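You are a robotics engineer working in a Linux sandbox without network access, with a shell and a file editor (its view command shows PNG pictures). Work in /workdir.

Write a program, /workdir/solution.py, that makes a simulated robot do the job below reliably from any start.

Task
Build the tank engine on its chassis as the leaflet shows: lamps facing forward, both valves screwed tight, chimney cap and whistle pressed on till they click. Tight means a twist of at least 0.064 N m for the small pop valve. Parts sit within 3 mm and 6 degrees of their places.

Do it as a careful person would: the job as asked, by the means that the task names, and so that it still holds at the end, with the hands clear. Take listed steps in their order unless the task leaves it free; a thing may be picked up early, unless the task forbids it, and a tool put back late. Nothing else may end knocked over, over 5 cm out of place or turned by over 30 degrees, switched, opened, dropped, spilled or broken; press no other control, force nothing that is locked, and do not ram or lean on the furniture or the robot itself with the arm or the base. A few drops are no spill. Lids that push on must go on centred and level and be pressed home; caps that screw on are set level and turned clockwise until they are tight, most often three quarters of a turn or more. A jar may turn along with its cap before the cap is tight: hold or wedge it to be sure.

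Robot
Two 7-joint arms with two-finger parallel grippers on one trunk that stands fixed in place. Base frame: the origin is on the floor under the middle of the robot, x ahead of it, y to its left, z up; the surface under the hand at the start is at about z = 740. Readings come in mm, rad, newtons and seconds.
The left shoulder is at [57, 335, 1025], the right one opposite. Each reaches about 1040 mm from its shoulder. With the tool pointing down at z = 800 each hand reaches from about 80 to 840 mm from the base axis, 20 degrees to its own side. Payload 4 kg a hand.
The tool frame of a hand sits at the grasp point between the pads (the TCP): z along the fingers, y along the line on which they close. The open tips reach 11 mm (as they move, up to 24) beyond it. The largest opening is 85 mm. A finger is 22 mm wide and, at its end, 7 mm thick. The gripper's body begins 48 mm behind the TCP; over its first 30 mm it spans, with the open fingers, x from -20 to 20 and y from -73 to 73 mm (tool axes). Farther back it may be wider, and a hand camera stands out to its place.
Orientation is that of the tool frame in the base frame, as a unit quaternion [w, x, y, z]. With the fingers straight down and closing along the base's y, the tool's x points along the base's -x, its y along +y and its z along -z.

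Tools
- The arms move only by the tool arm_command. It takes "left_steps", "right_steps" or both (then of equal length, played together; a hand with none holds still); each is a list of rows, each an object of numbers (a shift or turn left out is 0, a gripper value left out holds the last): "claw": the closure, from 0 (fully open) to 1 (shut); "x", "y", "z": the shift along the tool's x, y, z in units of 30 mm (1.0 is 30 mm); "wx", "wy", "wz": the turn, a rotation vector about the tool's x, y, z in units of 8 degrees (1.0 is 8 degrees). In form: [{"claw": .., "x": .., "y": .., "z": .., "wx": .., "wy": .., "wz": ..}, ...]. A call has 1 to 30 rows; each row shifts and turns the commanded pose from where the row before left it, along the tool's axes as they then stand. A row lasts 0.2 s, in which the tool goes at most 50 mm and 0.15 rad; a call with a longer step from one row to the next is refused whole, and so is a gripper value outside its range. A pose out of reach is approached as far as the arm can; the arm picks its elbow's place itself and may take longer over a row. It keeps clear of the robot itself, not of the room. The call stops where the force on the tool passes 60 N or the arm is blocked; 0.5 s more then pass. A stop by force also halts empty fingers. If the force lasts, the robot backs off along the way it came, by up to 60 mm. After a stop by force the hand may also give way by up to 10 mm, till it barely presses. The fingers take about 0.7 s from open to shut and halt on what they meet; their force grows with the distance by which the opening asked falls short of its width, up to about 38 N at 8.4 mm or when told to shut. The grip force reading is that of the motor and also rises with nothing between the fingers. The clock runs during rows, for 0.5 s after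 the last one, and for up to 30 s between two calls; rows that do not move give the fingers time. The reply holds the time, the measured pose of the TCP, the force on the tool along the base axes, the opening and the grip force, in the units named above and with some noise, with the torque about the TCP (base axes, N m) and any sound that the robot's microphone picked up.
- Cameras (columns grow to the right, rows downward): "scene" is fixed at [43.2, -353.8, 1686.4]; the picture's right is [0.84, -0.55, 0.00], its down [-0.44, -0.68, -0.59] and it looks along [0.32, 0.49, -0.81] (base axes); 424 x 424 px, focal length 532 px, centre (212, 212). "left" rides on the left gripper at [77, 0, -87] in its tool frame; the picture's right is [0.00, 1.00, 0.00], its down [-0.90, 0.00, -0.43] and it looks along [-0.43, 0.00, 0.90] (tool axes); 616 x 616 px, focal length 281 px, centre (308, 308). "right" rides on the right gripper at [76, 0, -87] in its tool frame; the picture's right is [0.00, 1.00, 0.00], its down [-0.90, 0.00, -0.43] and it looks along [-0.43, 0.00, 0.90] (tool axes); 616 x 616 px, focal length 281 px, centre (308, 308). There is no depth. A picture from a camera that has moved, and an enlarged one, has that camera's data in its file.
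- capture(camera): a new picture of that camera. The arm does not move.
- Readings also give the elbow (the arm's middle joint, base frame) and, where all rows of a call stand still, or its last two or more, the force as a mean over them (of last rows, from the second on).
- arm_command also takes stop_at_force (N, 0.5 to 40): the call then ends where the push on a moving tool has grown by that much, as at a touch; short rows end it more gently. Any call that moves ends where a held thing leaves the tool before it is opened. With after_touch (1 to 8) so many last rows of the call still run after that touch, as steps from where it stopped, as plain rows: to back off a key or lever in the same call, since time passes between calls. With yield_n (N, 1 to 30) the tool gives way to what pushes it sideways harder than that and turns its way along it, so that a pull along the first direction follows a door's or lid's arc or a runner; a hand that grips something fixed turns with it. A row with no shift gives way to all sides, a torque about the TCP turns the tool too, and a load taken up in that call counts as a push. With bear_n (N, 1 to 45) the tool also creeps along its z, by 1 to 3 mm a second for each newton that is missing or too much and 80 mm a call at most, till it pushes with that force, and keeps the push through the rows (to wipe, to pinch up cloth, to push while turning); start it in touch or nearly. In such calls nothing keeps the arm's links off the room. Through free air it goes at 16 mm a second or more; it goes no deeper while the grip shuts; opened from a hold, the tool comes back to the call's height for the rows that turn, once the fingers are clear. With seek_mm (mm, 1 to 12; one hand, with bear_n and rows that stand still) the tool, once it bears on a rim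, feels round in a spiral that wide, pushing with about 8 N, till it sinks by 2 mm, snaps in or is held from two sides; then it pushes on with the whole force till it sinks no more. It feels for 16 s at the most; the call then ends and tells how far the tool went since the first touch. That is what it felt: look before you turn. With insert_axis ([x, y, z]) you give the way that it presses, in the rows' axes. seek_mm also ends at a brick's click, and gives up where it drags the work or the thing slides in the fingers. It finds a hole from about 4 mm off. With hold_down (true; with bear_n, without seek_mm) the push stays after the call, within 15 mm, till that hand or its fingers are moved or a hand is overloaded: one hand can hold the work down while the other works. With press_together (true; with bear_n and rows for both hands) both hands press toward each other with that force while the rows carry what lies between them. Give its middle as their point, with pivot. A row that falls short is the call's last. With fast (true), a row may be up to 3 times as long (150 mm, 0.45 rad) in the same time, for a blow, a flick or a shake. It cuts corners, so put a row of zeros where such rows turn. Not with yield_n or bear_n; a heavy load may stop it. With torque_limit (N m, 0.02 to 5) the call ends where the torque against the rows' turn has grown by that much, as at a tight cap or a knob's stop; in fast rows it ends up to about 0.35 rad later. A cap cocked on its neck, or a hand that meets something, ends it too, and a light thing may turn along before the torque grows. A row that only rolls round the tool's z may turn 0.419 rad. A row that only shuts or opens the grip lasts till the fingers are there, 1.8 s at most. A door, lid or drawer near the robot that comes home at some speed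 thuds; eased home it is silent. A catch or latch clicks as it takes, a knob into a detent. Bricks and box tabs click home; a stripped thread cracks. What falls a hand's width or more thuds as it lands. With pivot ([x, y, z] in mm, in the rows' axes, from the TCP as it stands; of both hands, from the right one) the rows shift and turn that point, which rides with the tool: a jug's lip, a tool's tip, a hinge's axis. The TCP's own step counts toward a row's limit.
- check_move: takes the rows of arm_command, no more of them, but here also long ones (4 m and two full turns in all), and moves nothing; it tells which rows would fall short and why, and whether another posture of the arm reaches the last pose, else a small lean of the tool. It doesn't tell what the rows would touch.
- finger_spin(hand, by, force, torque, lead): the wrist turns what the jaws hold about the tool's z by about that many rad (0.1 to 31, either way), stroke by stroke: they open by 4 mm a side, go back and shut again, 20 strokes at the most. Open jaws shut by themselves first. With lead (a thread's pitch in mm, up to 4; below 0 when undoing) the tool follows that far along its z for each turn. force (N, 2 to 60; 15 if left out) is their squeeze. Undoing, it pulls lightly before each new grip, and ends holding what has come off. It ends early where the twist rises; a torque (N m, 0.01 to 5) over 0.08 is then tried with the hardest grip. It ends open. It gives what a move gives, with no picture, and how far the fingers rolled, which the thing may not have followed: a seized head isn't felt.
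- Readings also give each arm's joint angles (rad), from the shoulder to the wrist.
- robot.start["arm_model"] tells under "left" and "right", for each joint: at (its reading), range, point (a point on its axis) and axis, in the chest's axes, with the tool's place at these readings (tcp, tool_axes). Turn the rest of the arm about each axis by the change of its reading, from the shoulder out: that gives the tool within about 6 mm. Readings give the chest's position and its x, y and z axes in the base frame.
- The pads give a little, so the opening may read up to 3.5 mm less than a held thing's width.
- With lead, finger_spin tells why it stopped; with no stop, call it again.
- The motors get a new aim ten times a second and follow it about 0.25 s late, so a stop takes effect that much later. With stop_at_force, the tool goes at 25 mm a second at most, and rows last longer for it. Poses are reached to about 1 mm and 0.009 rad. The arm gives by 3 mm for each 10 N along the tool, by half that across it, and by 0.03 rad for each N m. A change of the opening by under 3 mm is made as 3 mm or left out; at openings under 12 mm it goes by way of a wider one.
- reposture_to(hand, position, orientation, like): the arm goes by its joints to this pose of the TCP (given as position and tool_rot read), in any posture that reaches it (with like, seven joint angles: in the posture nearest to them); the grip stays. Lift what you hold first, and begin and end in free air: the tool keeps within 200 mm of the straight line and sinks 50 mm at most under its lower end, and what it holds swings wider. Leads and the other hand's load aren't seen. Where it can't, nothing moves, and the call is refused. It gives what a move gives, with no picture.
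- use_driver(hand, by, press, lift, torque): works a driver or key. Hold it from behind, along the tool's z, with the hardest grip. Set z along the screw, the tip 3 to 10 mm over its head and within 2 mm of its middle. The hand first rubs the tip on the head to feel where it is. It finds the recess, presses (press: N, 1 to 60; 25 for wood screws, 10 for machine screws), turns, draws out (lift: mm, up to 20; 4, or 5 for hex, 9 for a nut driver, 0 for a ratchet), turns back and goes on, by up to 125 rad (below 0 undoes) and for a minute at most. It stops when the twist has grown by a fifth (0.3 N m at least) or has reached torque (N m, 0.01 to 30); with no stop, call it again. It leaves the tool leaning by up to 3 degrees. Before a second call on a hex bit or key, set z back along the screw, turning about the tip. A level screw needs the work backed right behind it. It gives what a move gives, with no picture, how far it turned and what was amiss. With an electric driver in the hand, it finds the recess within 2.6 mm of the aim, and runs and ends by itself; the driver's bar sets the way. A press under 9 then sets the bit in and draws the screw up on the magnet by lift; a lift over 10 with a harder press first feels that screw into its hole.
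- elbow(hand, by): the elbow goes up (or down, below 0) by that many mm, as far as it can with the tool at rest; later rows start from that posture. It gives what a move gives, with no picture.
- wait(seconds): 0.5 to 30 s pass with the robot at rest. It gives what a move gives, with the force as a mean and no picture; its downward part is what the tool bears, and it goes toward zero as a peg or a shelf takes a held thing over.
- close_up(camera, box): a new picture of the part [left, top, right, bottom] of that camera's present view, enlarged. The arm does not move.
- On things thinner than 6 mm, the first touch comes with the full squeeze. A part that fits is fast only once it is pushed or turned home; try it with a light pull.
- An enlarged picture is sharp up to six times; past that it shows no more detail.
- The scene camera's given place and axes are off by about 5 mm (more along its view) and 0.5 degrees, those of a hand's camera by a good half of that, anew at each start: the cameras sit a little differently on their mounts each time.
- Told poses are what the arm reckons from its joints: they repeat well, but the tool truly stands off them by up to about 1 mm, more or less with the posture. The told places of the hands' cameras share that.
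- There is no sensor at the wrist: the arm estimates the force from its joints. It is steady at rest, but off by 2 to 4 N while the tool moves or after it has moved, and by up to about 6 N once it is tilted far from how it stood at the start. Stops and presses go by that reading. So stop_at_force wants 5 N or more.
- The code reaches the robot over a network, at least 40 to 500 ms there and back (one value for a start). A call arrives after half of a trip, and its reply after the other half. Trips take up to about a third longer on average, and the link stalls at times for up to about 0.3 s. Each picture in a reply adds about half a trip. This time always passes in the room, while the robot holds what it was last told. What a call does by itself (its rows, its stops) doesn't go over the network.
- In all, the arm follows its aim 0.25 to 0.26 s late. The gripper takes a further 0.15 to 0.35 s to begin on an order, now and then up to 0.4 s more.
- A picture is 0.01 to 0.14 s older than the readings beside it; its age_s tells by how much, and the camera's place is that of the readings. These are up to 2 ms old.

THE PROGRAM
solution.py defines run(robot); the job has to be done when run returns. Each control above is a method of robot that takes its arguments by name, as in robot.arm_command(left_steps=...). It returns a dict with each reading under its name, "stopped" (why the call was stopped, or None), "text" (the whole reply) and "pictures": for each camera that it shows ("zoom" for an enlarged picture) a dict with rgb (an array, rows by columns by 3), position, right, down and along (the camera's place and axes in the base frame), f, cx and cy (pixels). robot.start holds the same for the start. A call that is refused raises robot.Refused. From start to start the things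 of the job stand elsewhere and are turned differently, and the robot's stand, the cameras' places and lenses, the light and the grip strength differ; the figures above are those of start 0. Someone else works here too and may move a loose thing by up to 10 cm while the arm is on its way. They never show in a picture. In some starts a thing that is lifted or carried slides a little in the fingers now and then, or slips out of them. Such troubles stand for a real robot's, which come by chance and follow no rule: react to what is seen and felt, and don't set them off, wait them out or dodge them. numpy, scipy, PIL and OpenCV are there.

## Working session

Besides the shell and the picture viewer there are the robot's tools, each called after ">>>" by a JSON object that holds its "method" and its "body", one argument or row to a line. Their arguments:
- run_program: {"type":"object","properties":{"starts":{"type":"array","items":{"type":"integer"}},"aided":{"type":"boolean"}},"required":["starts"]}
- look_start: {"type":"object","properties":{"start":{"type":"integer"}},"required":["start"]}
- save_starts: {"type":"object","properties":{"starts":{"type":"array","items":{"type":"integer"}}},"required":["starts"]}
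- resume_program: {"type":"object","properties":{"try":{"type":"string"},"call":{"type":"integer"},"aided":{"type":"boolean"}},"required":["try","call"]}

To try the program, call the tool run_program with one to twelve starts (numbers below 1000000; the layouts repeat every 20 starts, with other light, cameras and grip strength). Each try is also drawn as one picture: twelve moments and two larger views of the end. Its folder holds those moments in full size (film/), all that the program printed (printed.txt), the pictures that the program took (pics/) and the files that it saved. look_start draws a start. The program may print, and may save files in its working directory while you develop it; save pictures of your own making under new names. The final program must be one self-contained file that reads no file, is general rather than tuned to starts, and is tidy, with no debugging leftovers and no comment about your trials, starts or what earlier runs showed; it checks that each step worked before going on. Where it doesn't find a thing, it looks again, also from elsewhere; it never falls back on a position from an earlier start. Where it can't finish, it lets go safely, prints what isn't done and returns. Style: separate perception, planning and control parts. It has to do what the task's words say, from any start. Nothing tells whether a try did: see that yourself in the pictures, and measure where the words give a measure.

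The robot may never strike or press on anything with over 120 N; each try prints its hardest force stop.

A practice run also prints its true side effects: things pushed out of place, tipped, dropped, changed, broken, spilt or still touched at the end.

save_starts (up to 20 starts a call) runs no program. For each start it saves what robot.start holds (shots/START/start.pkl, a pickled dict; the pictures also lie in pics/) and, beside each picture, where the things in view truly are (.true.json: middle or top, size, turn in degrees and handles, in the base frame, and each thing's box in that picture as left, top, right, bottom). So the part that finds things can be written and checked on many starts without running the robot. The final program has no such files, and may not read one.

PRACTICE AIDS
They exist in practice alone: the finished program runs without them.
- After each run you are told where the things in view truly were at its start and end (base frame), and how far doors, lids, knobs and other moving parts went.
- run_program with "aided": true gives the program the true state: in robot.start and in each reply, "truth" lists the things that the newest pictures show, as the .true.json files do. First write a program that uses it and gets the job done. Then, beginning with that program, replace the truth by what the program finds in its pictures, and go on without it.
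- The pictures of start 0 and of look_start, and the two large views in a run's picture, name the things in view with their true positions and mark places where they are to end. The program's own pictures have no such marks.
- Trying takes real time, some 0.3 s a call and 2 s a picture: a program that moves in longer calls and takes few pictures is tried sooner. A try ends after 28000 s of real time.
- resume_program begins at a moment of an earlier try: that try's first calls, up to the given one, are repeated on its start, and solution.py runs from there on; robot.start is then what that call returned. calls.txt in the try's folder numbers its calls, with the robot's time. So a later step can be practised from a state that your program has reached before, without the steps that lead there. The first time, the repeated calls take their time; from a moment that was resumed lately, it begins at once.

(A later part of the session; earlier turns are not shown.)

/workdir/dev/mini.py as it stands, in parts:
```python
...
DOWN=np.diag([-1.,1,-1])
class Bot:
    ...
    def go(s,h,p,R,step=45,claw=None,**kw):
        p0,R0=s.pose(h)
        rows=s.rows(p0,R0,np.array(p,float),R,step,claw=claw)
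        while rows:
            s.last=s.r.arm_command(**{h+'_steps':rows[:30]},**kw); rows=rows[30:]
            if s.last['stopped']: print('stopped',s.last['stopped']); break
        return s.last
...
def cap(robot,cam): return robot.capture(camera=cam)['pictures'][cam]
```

View /workdir/view/a.png

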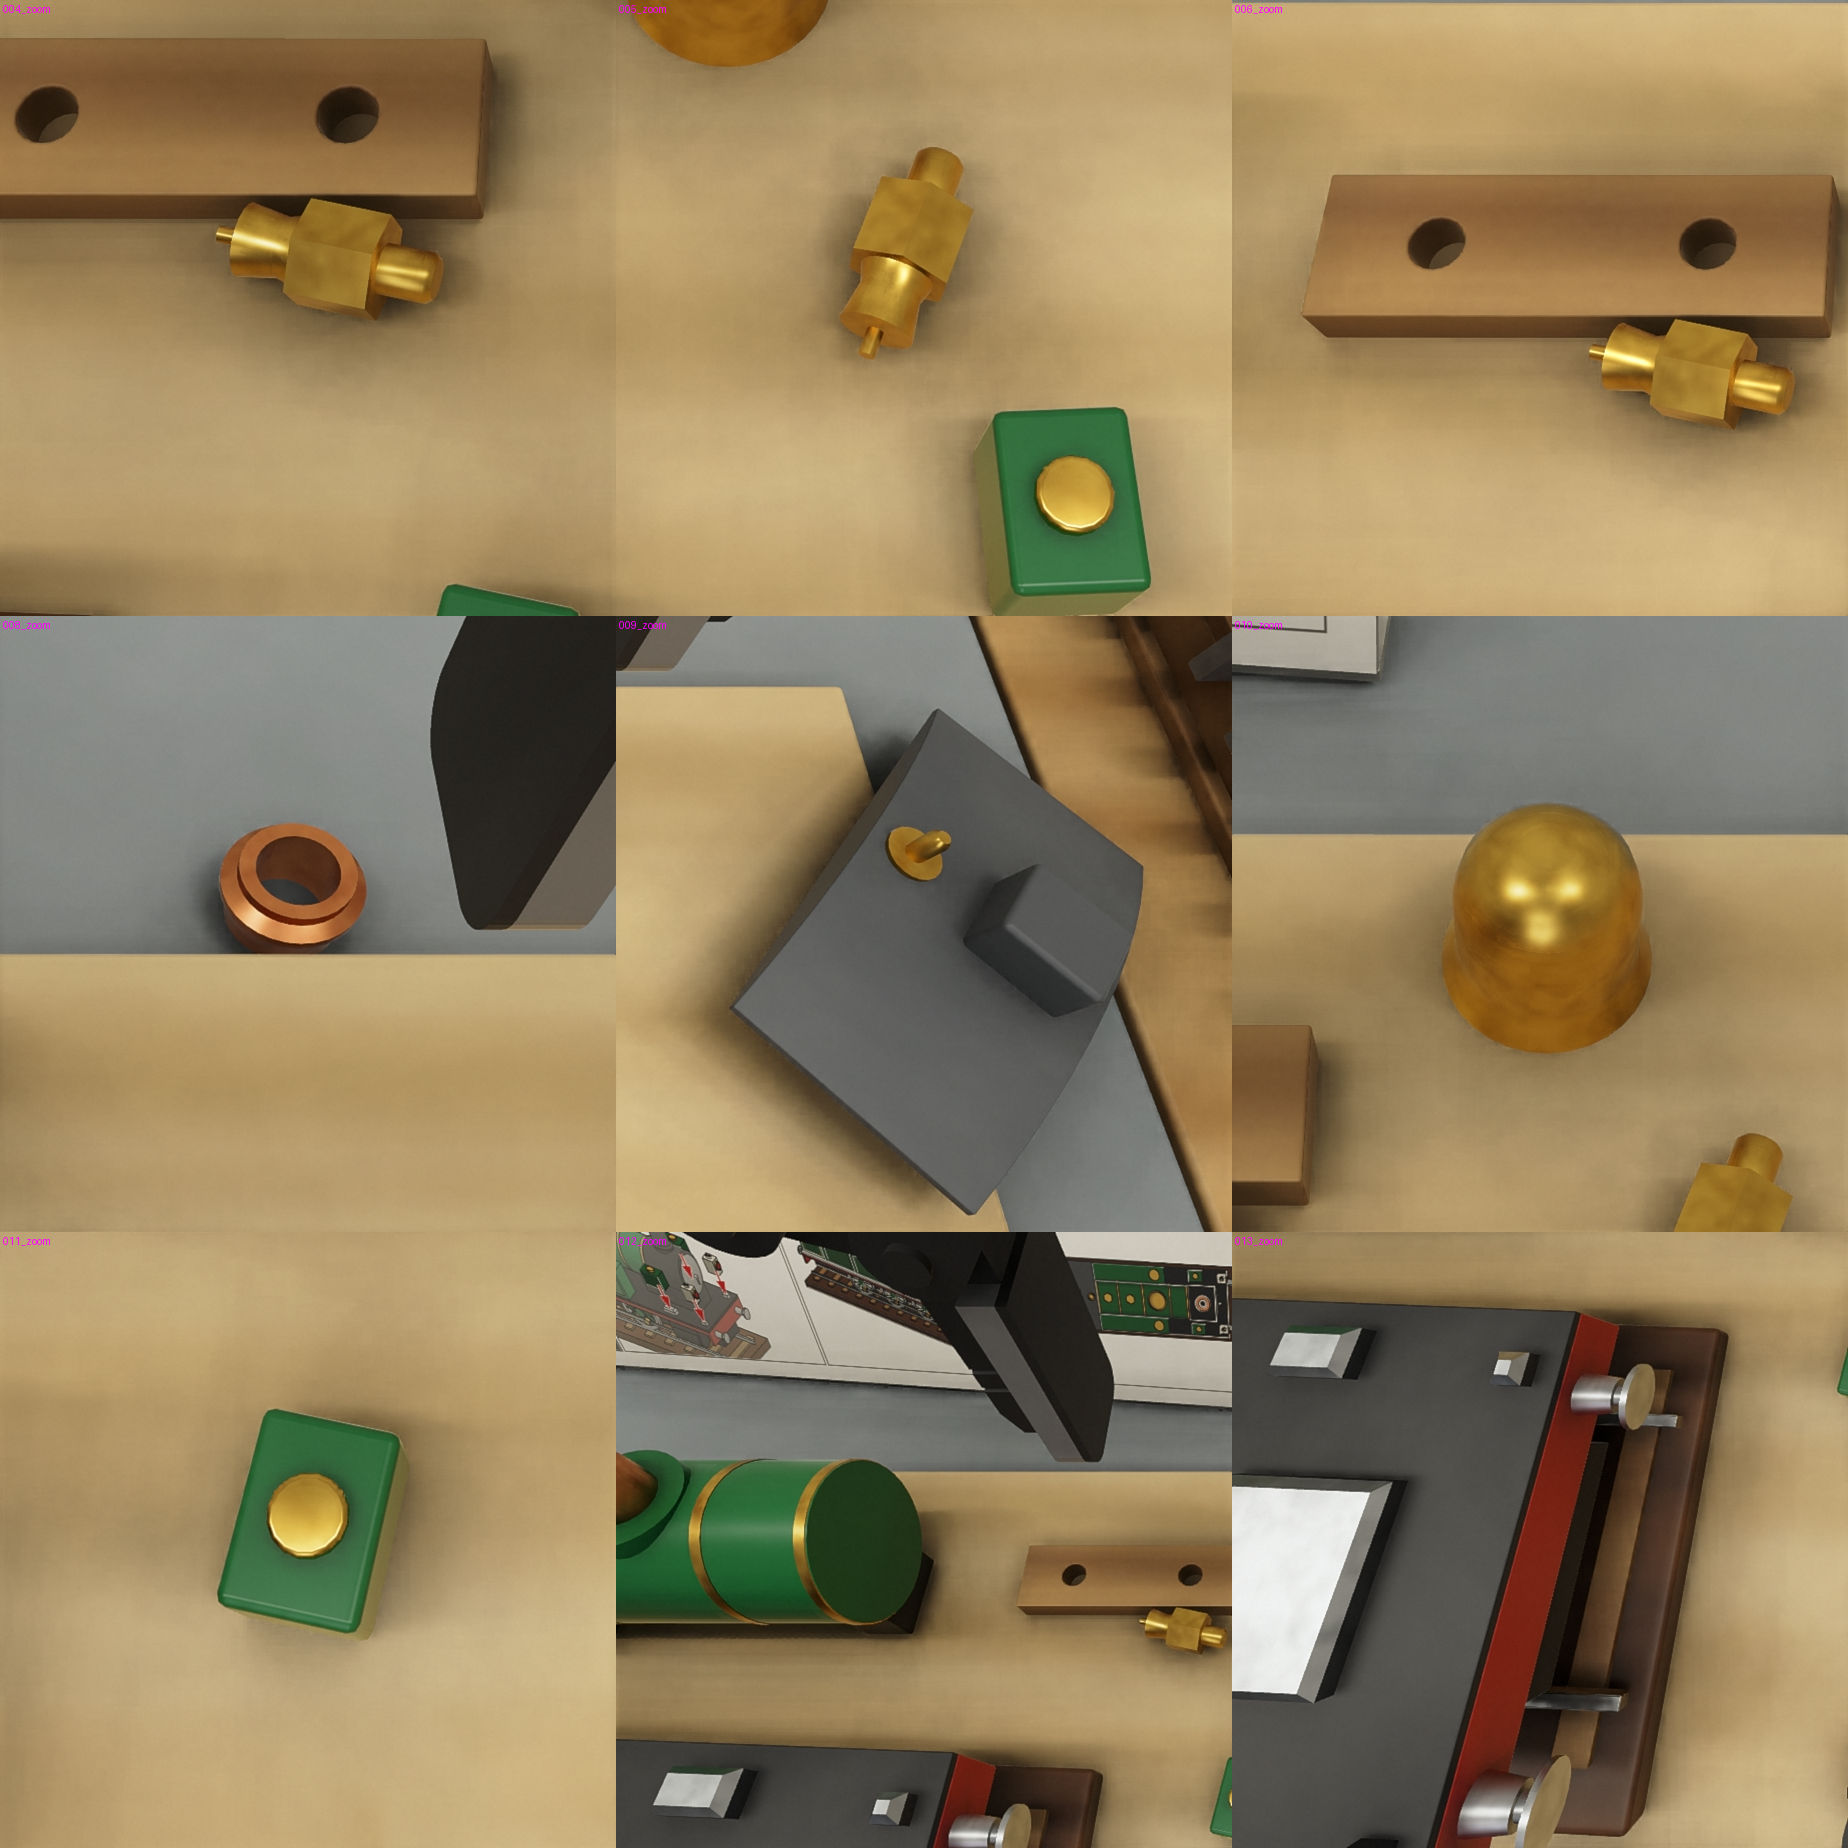

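View /workdir/view/b.png

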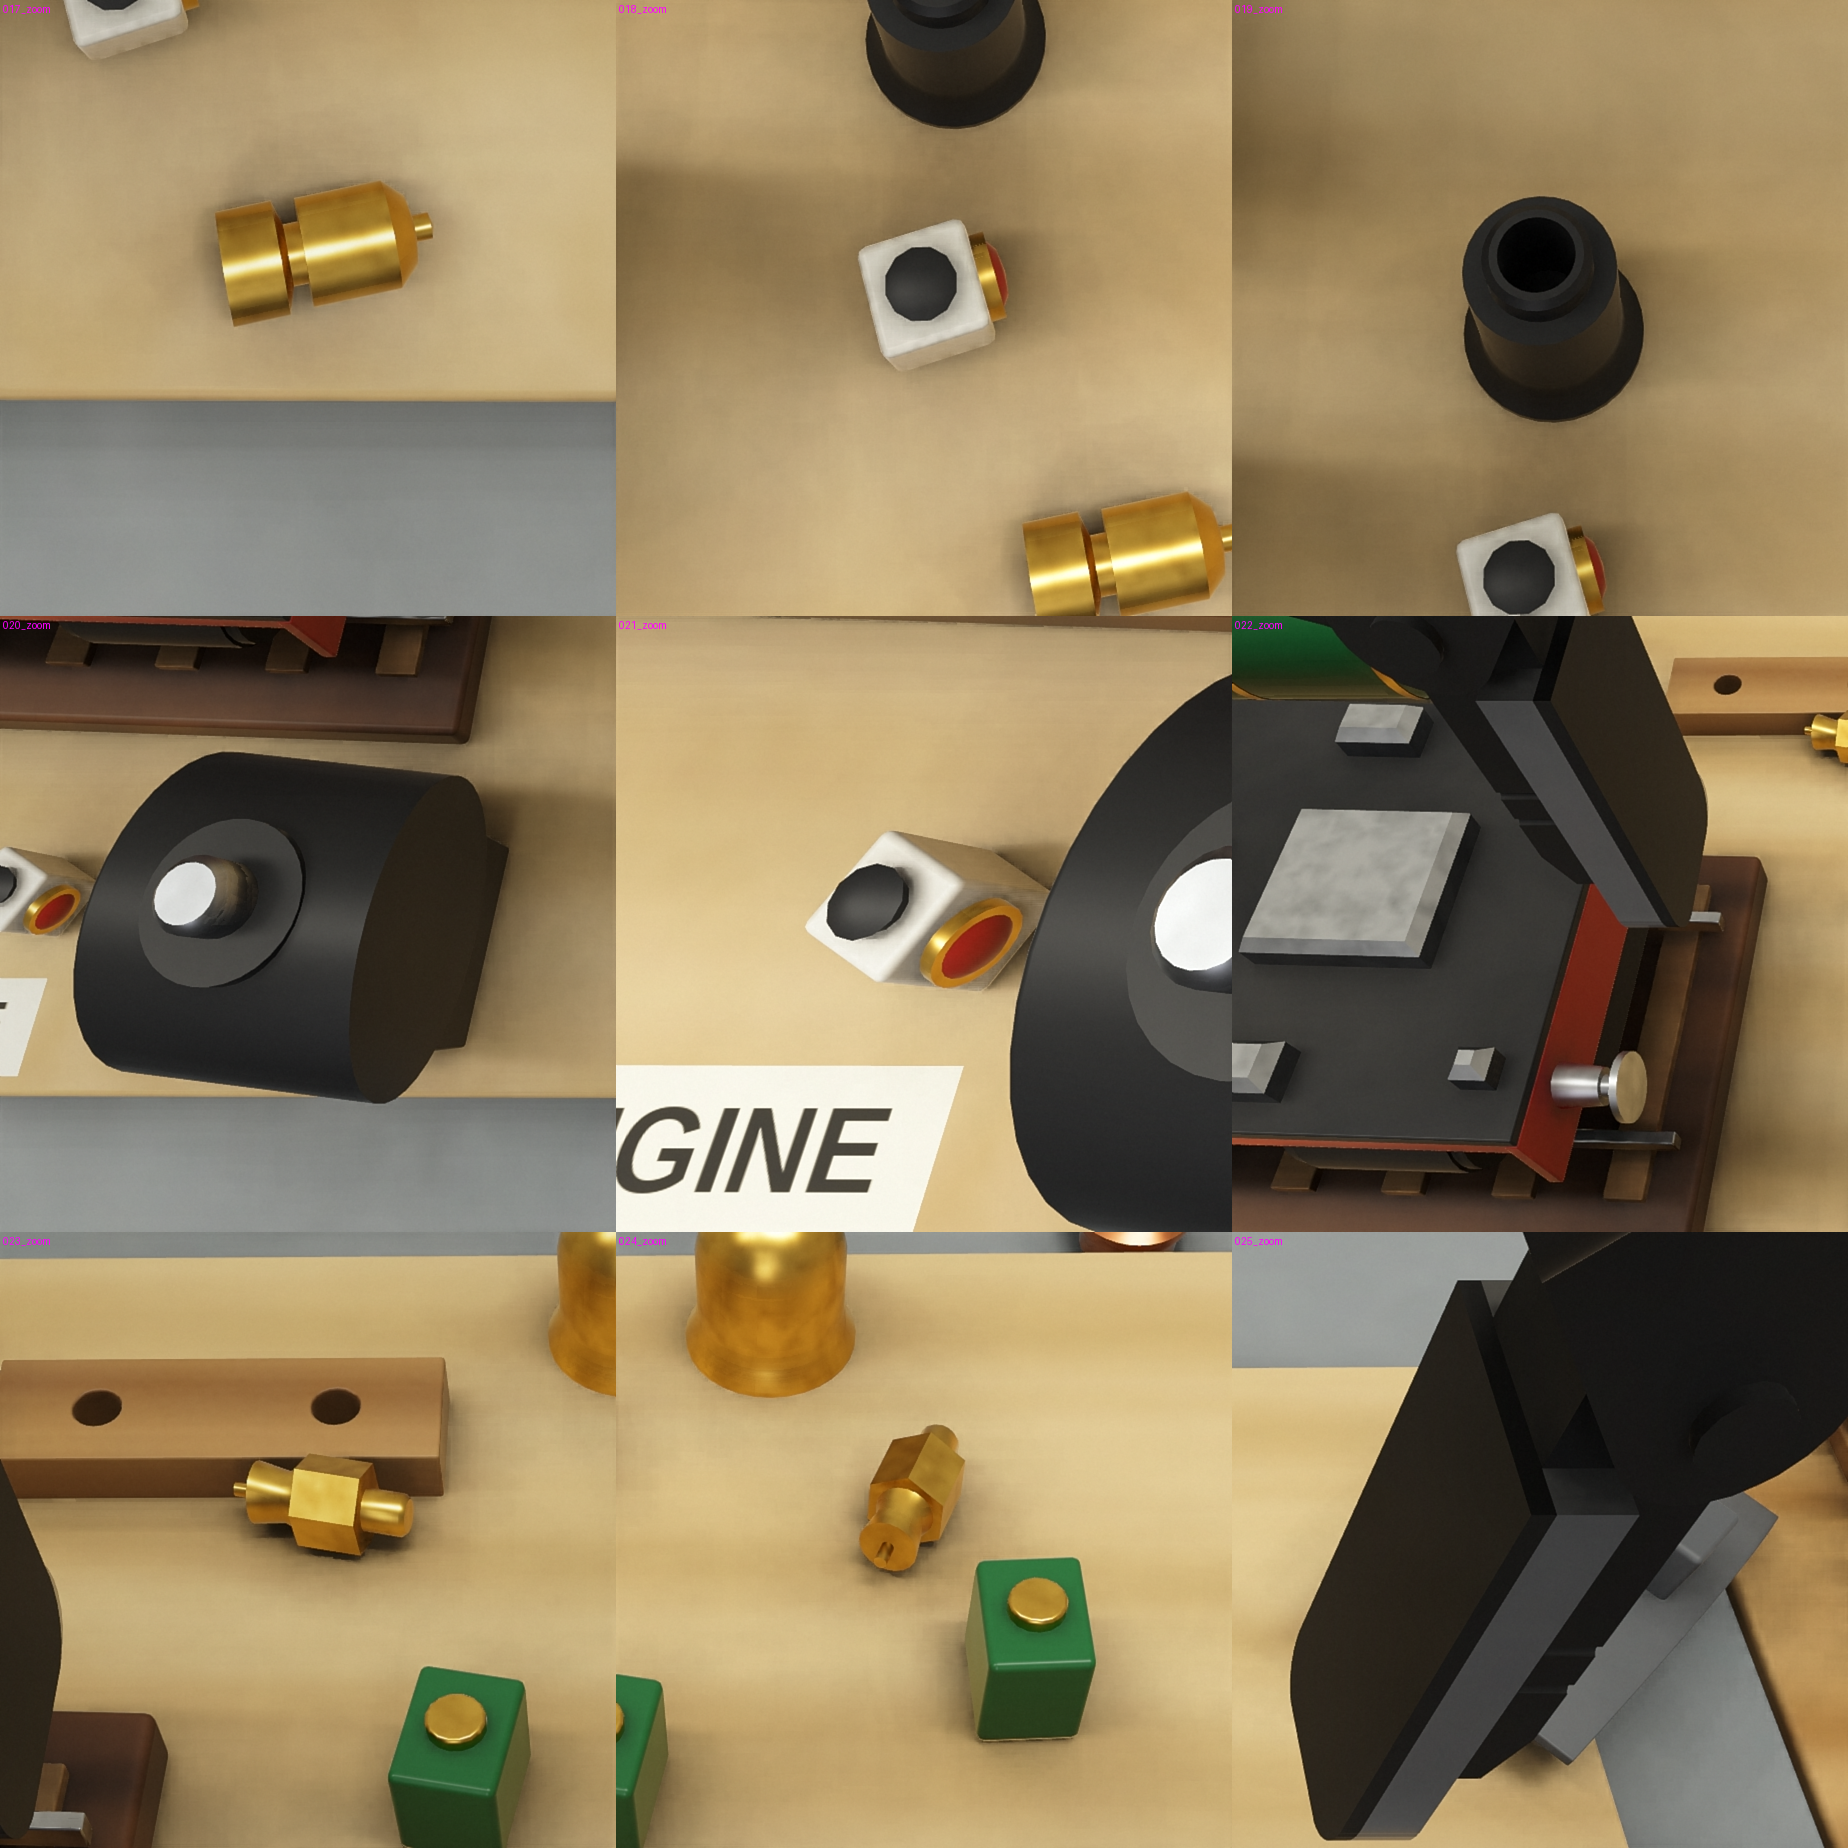

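View /workdir/view/c.png

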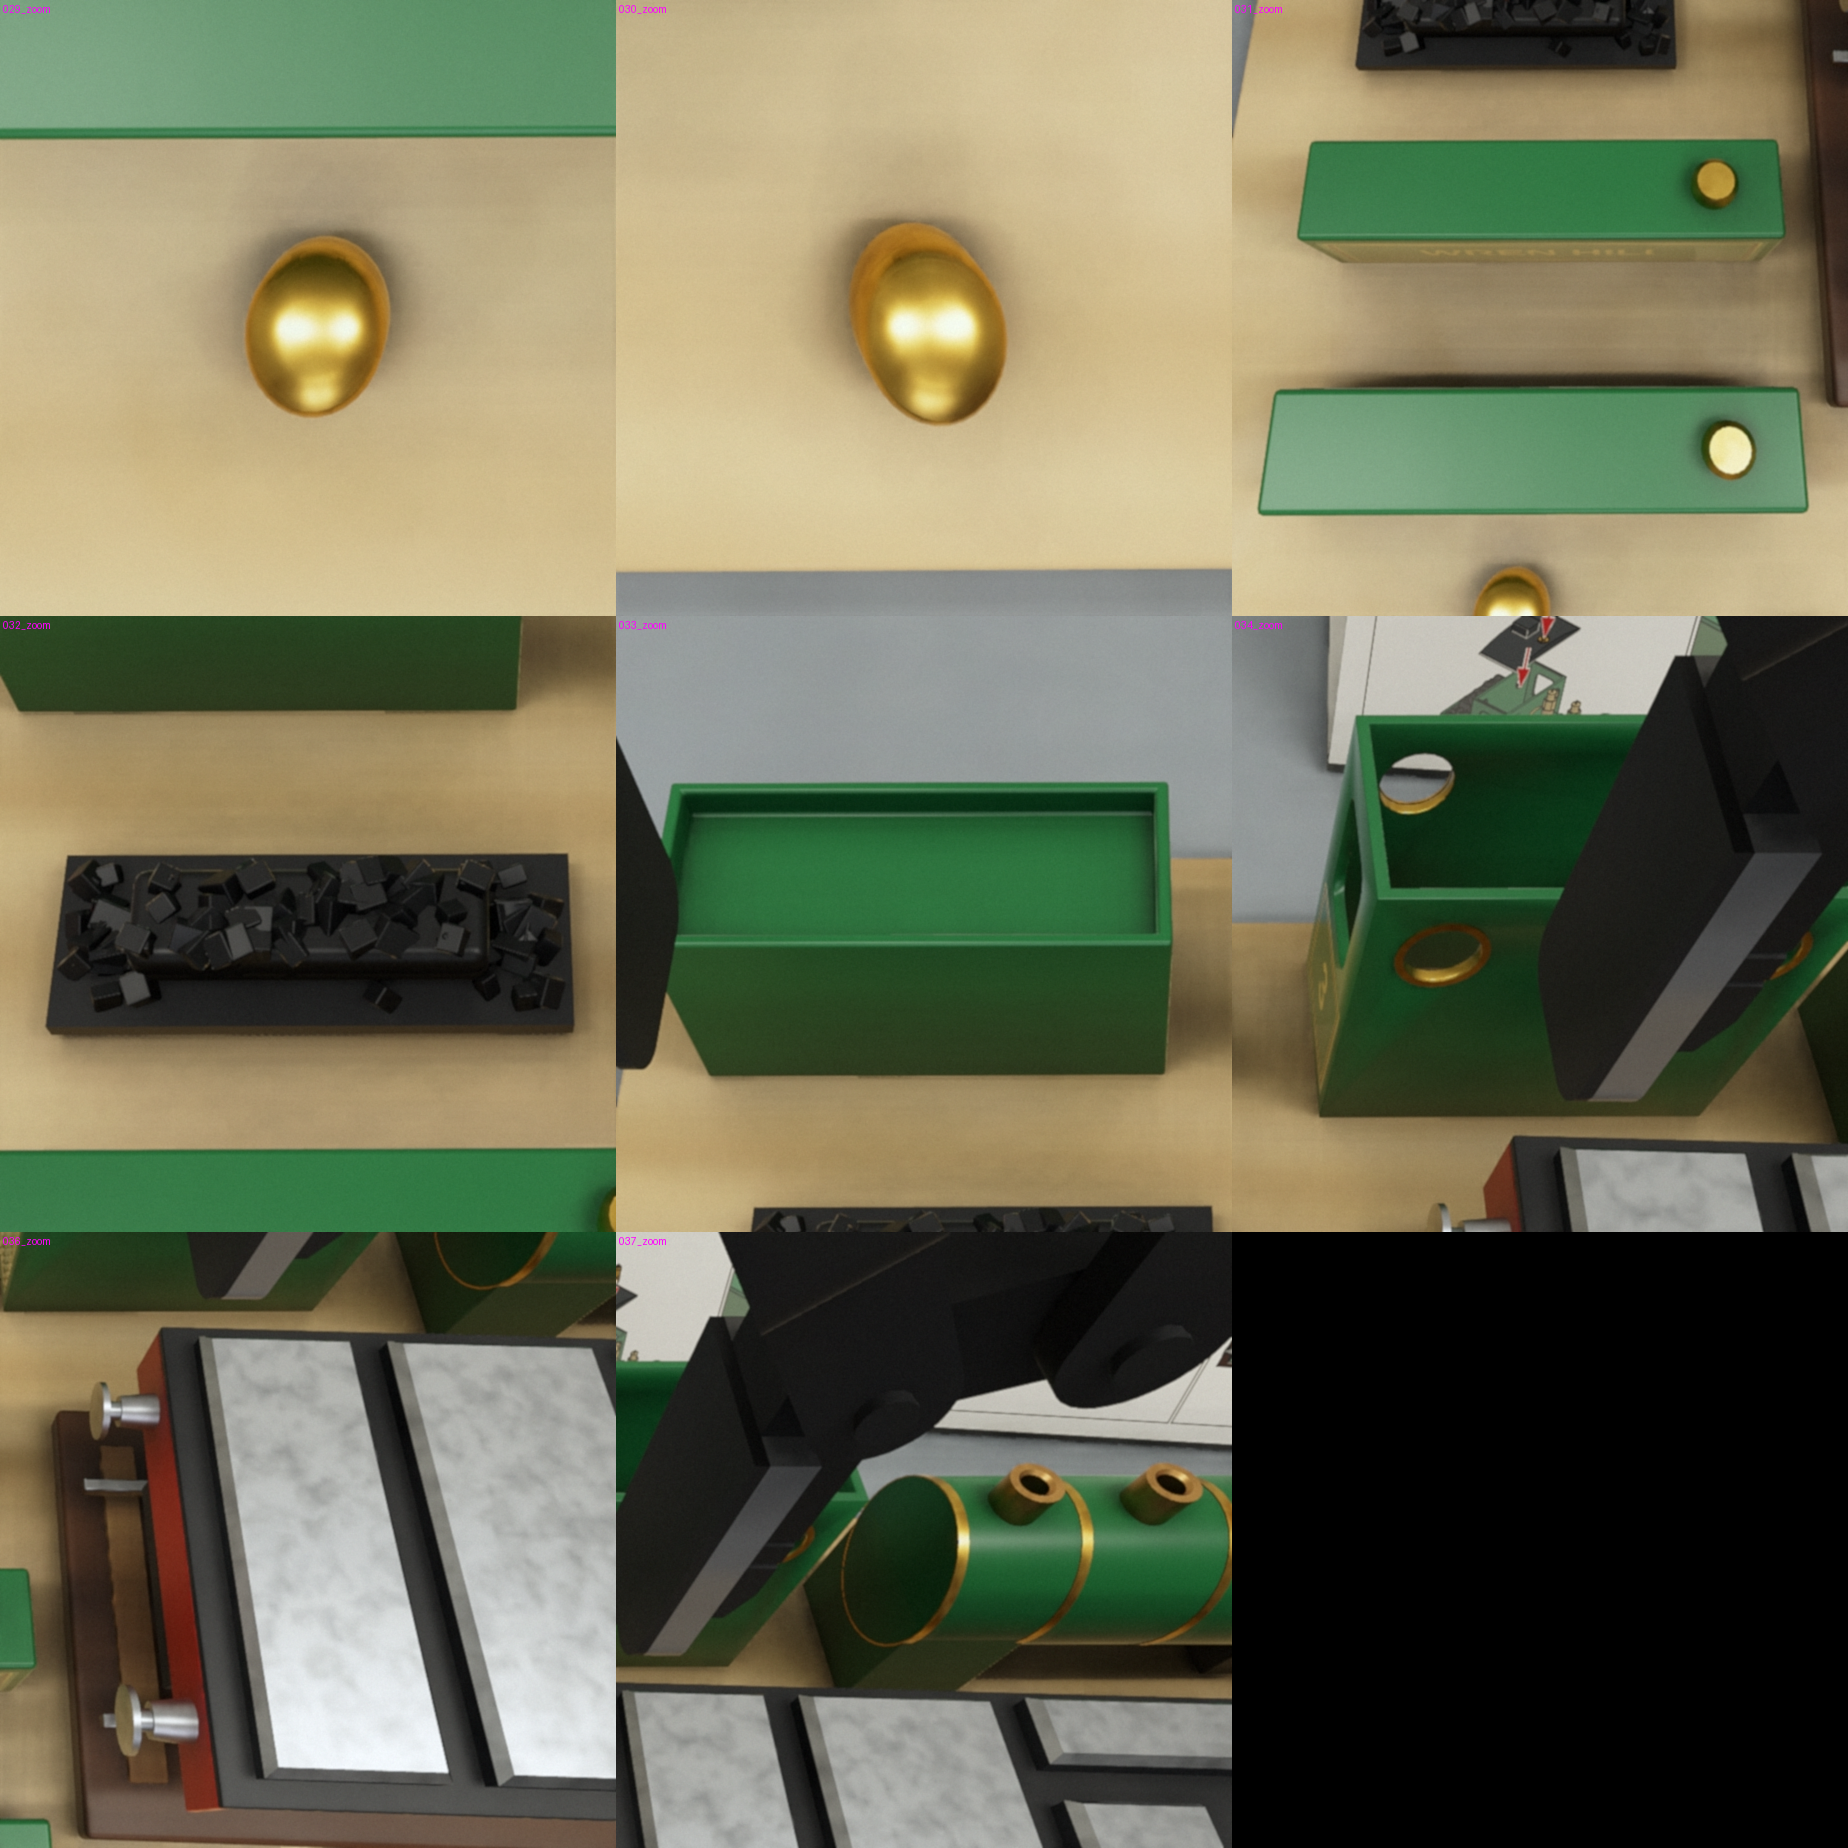

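```bash
cd /workdir; cat dev/mini.py > solution.py; cat >> solution.py <<'EOF'
def run(robot):
    b=Bot(robot)
    def shot(h,p):
        b.go(h,p,DOWN); cap(robot,h); robot.close_up(camera=h,box=[128,0,488,360])
    b.go('left',[420,470,1020],DOWN)
    shot('right',[400,-50,1000]); shot('right',[520,-50,1000])
    for box in [[150,0,330,180],[300,0,480,180],[150,160,330,340],[300,160,480,340]]: robot.close_up(camera='right',box=box)
    b.go('right',[450,-300,1020],DOWN)
    shot('left',[420,470,1020]); shot('left',[540,470,1020]); shot('left',[540,200,1020]); shot('left',[420,200,1020])
EOF
```

```text
(no output)
```

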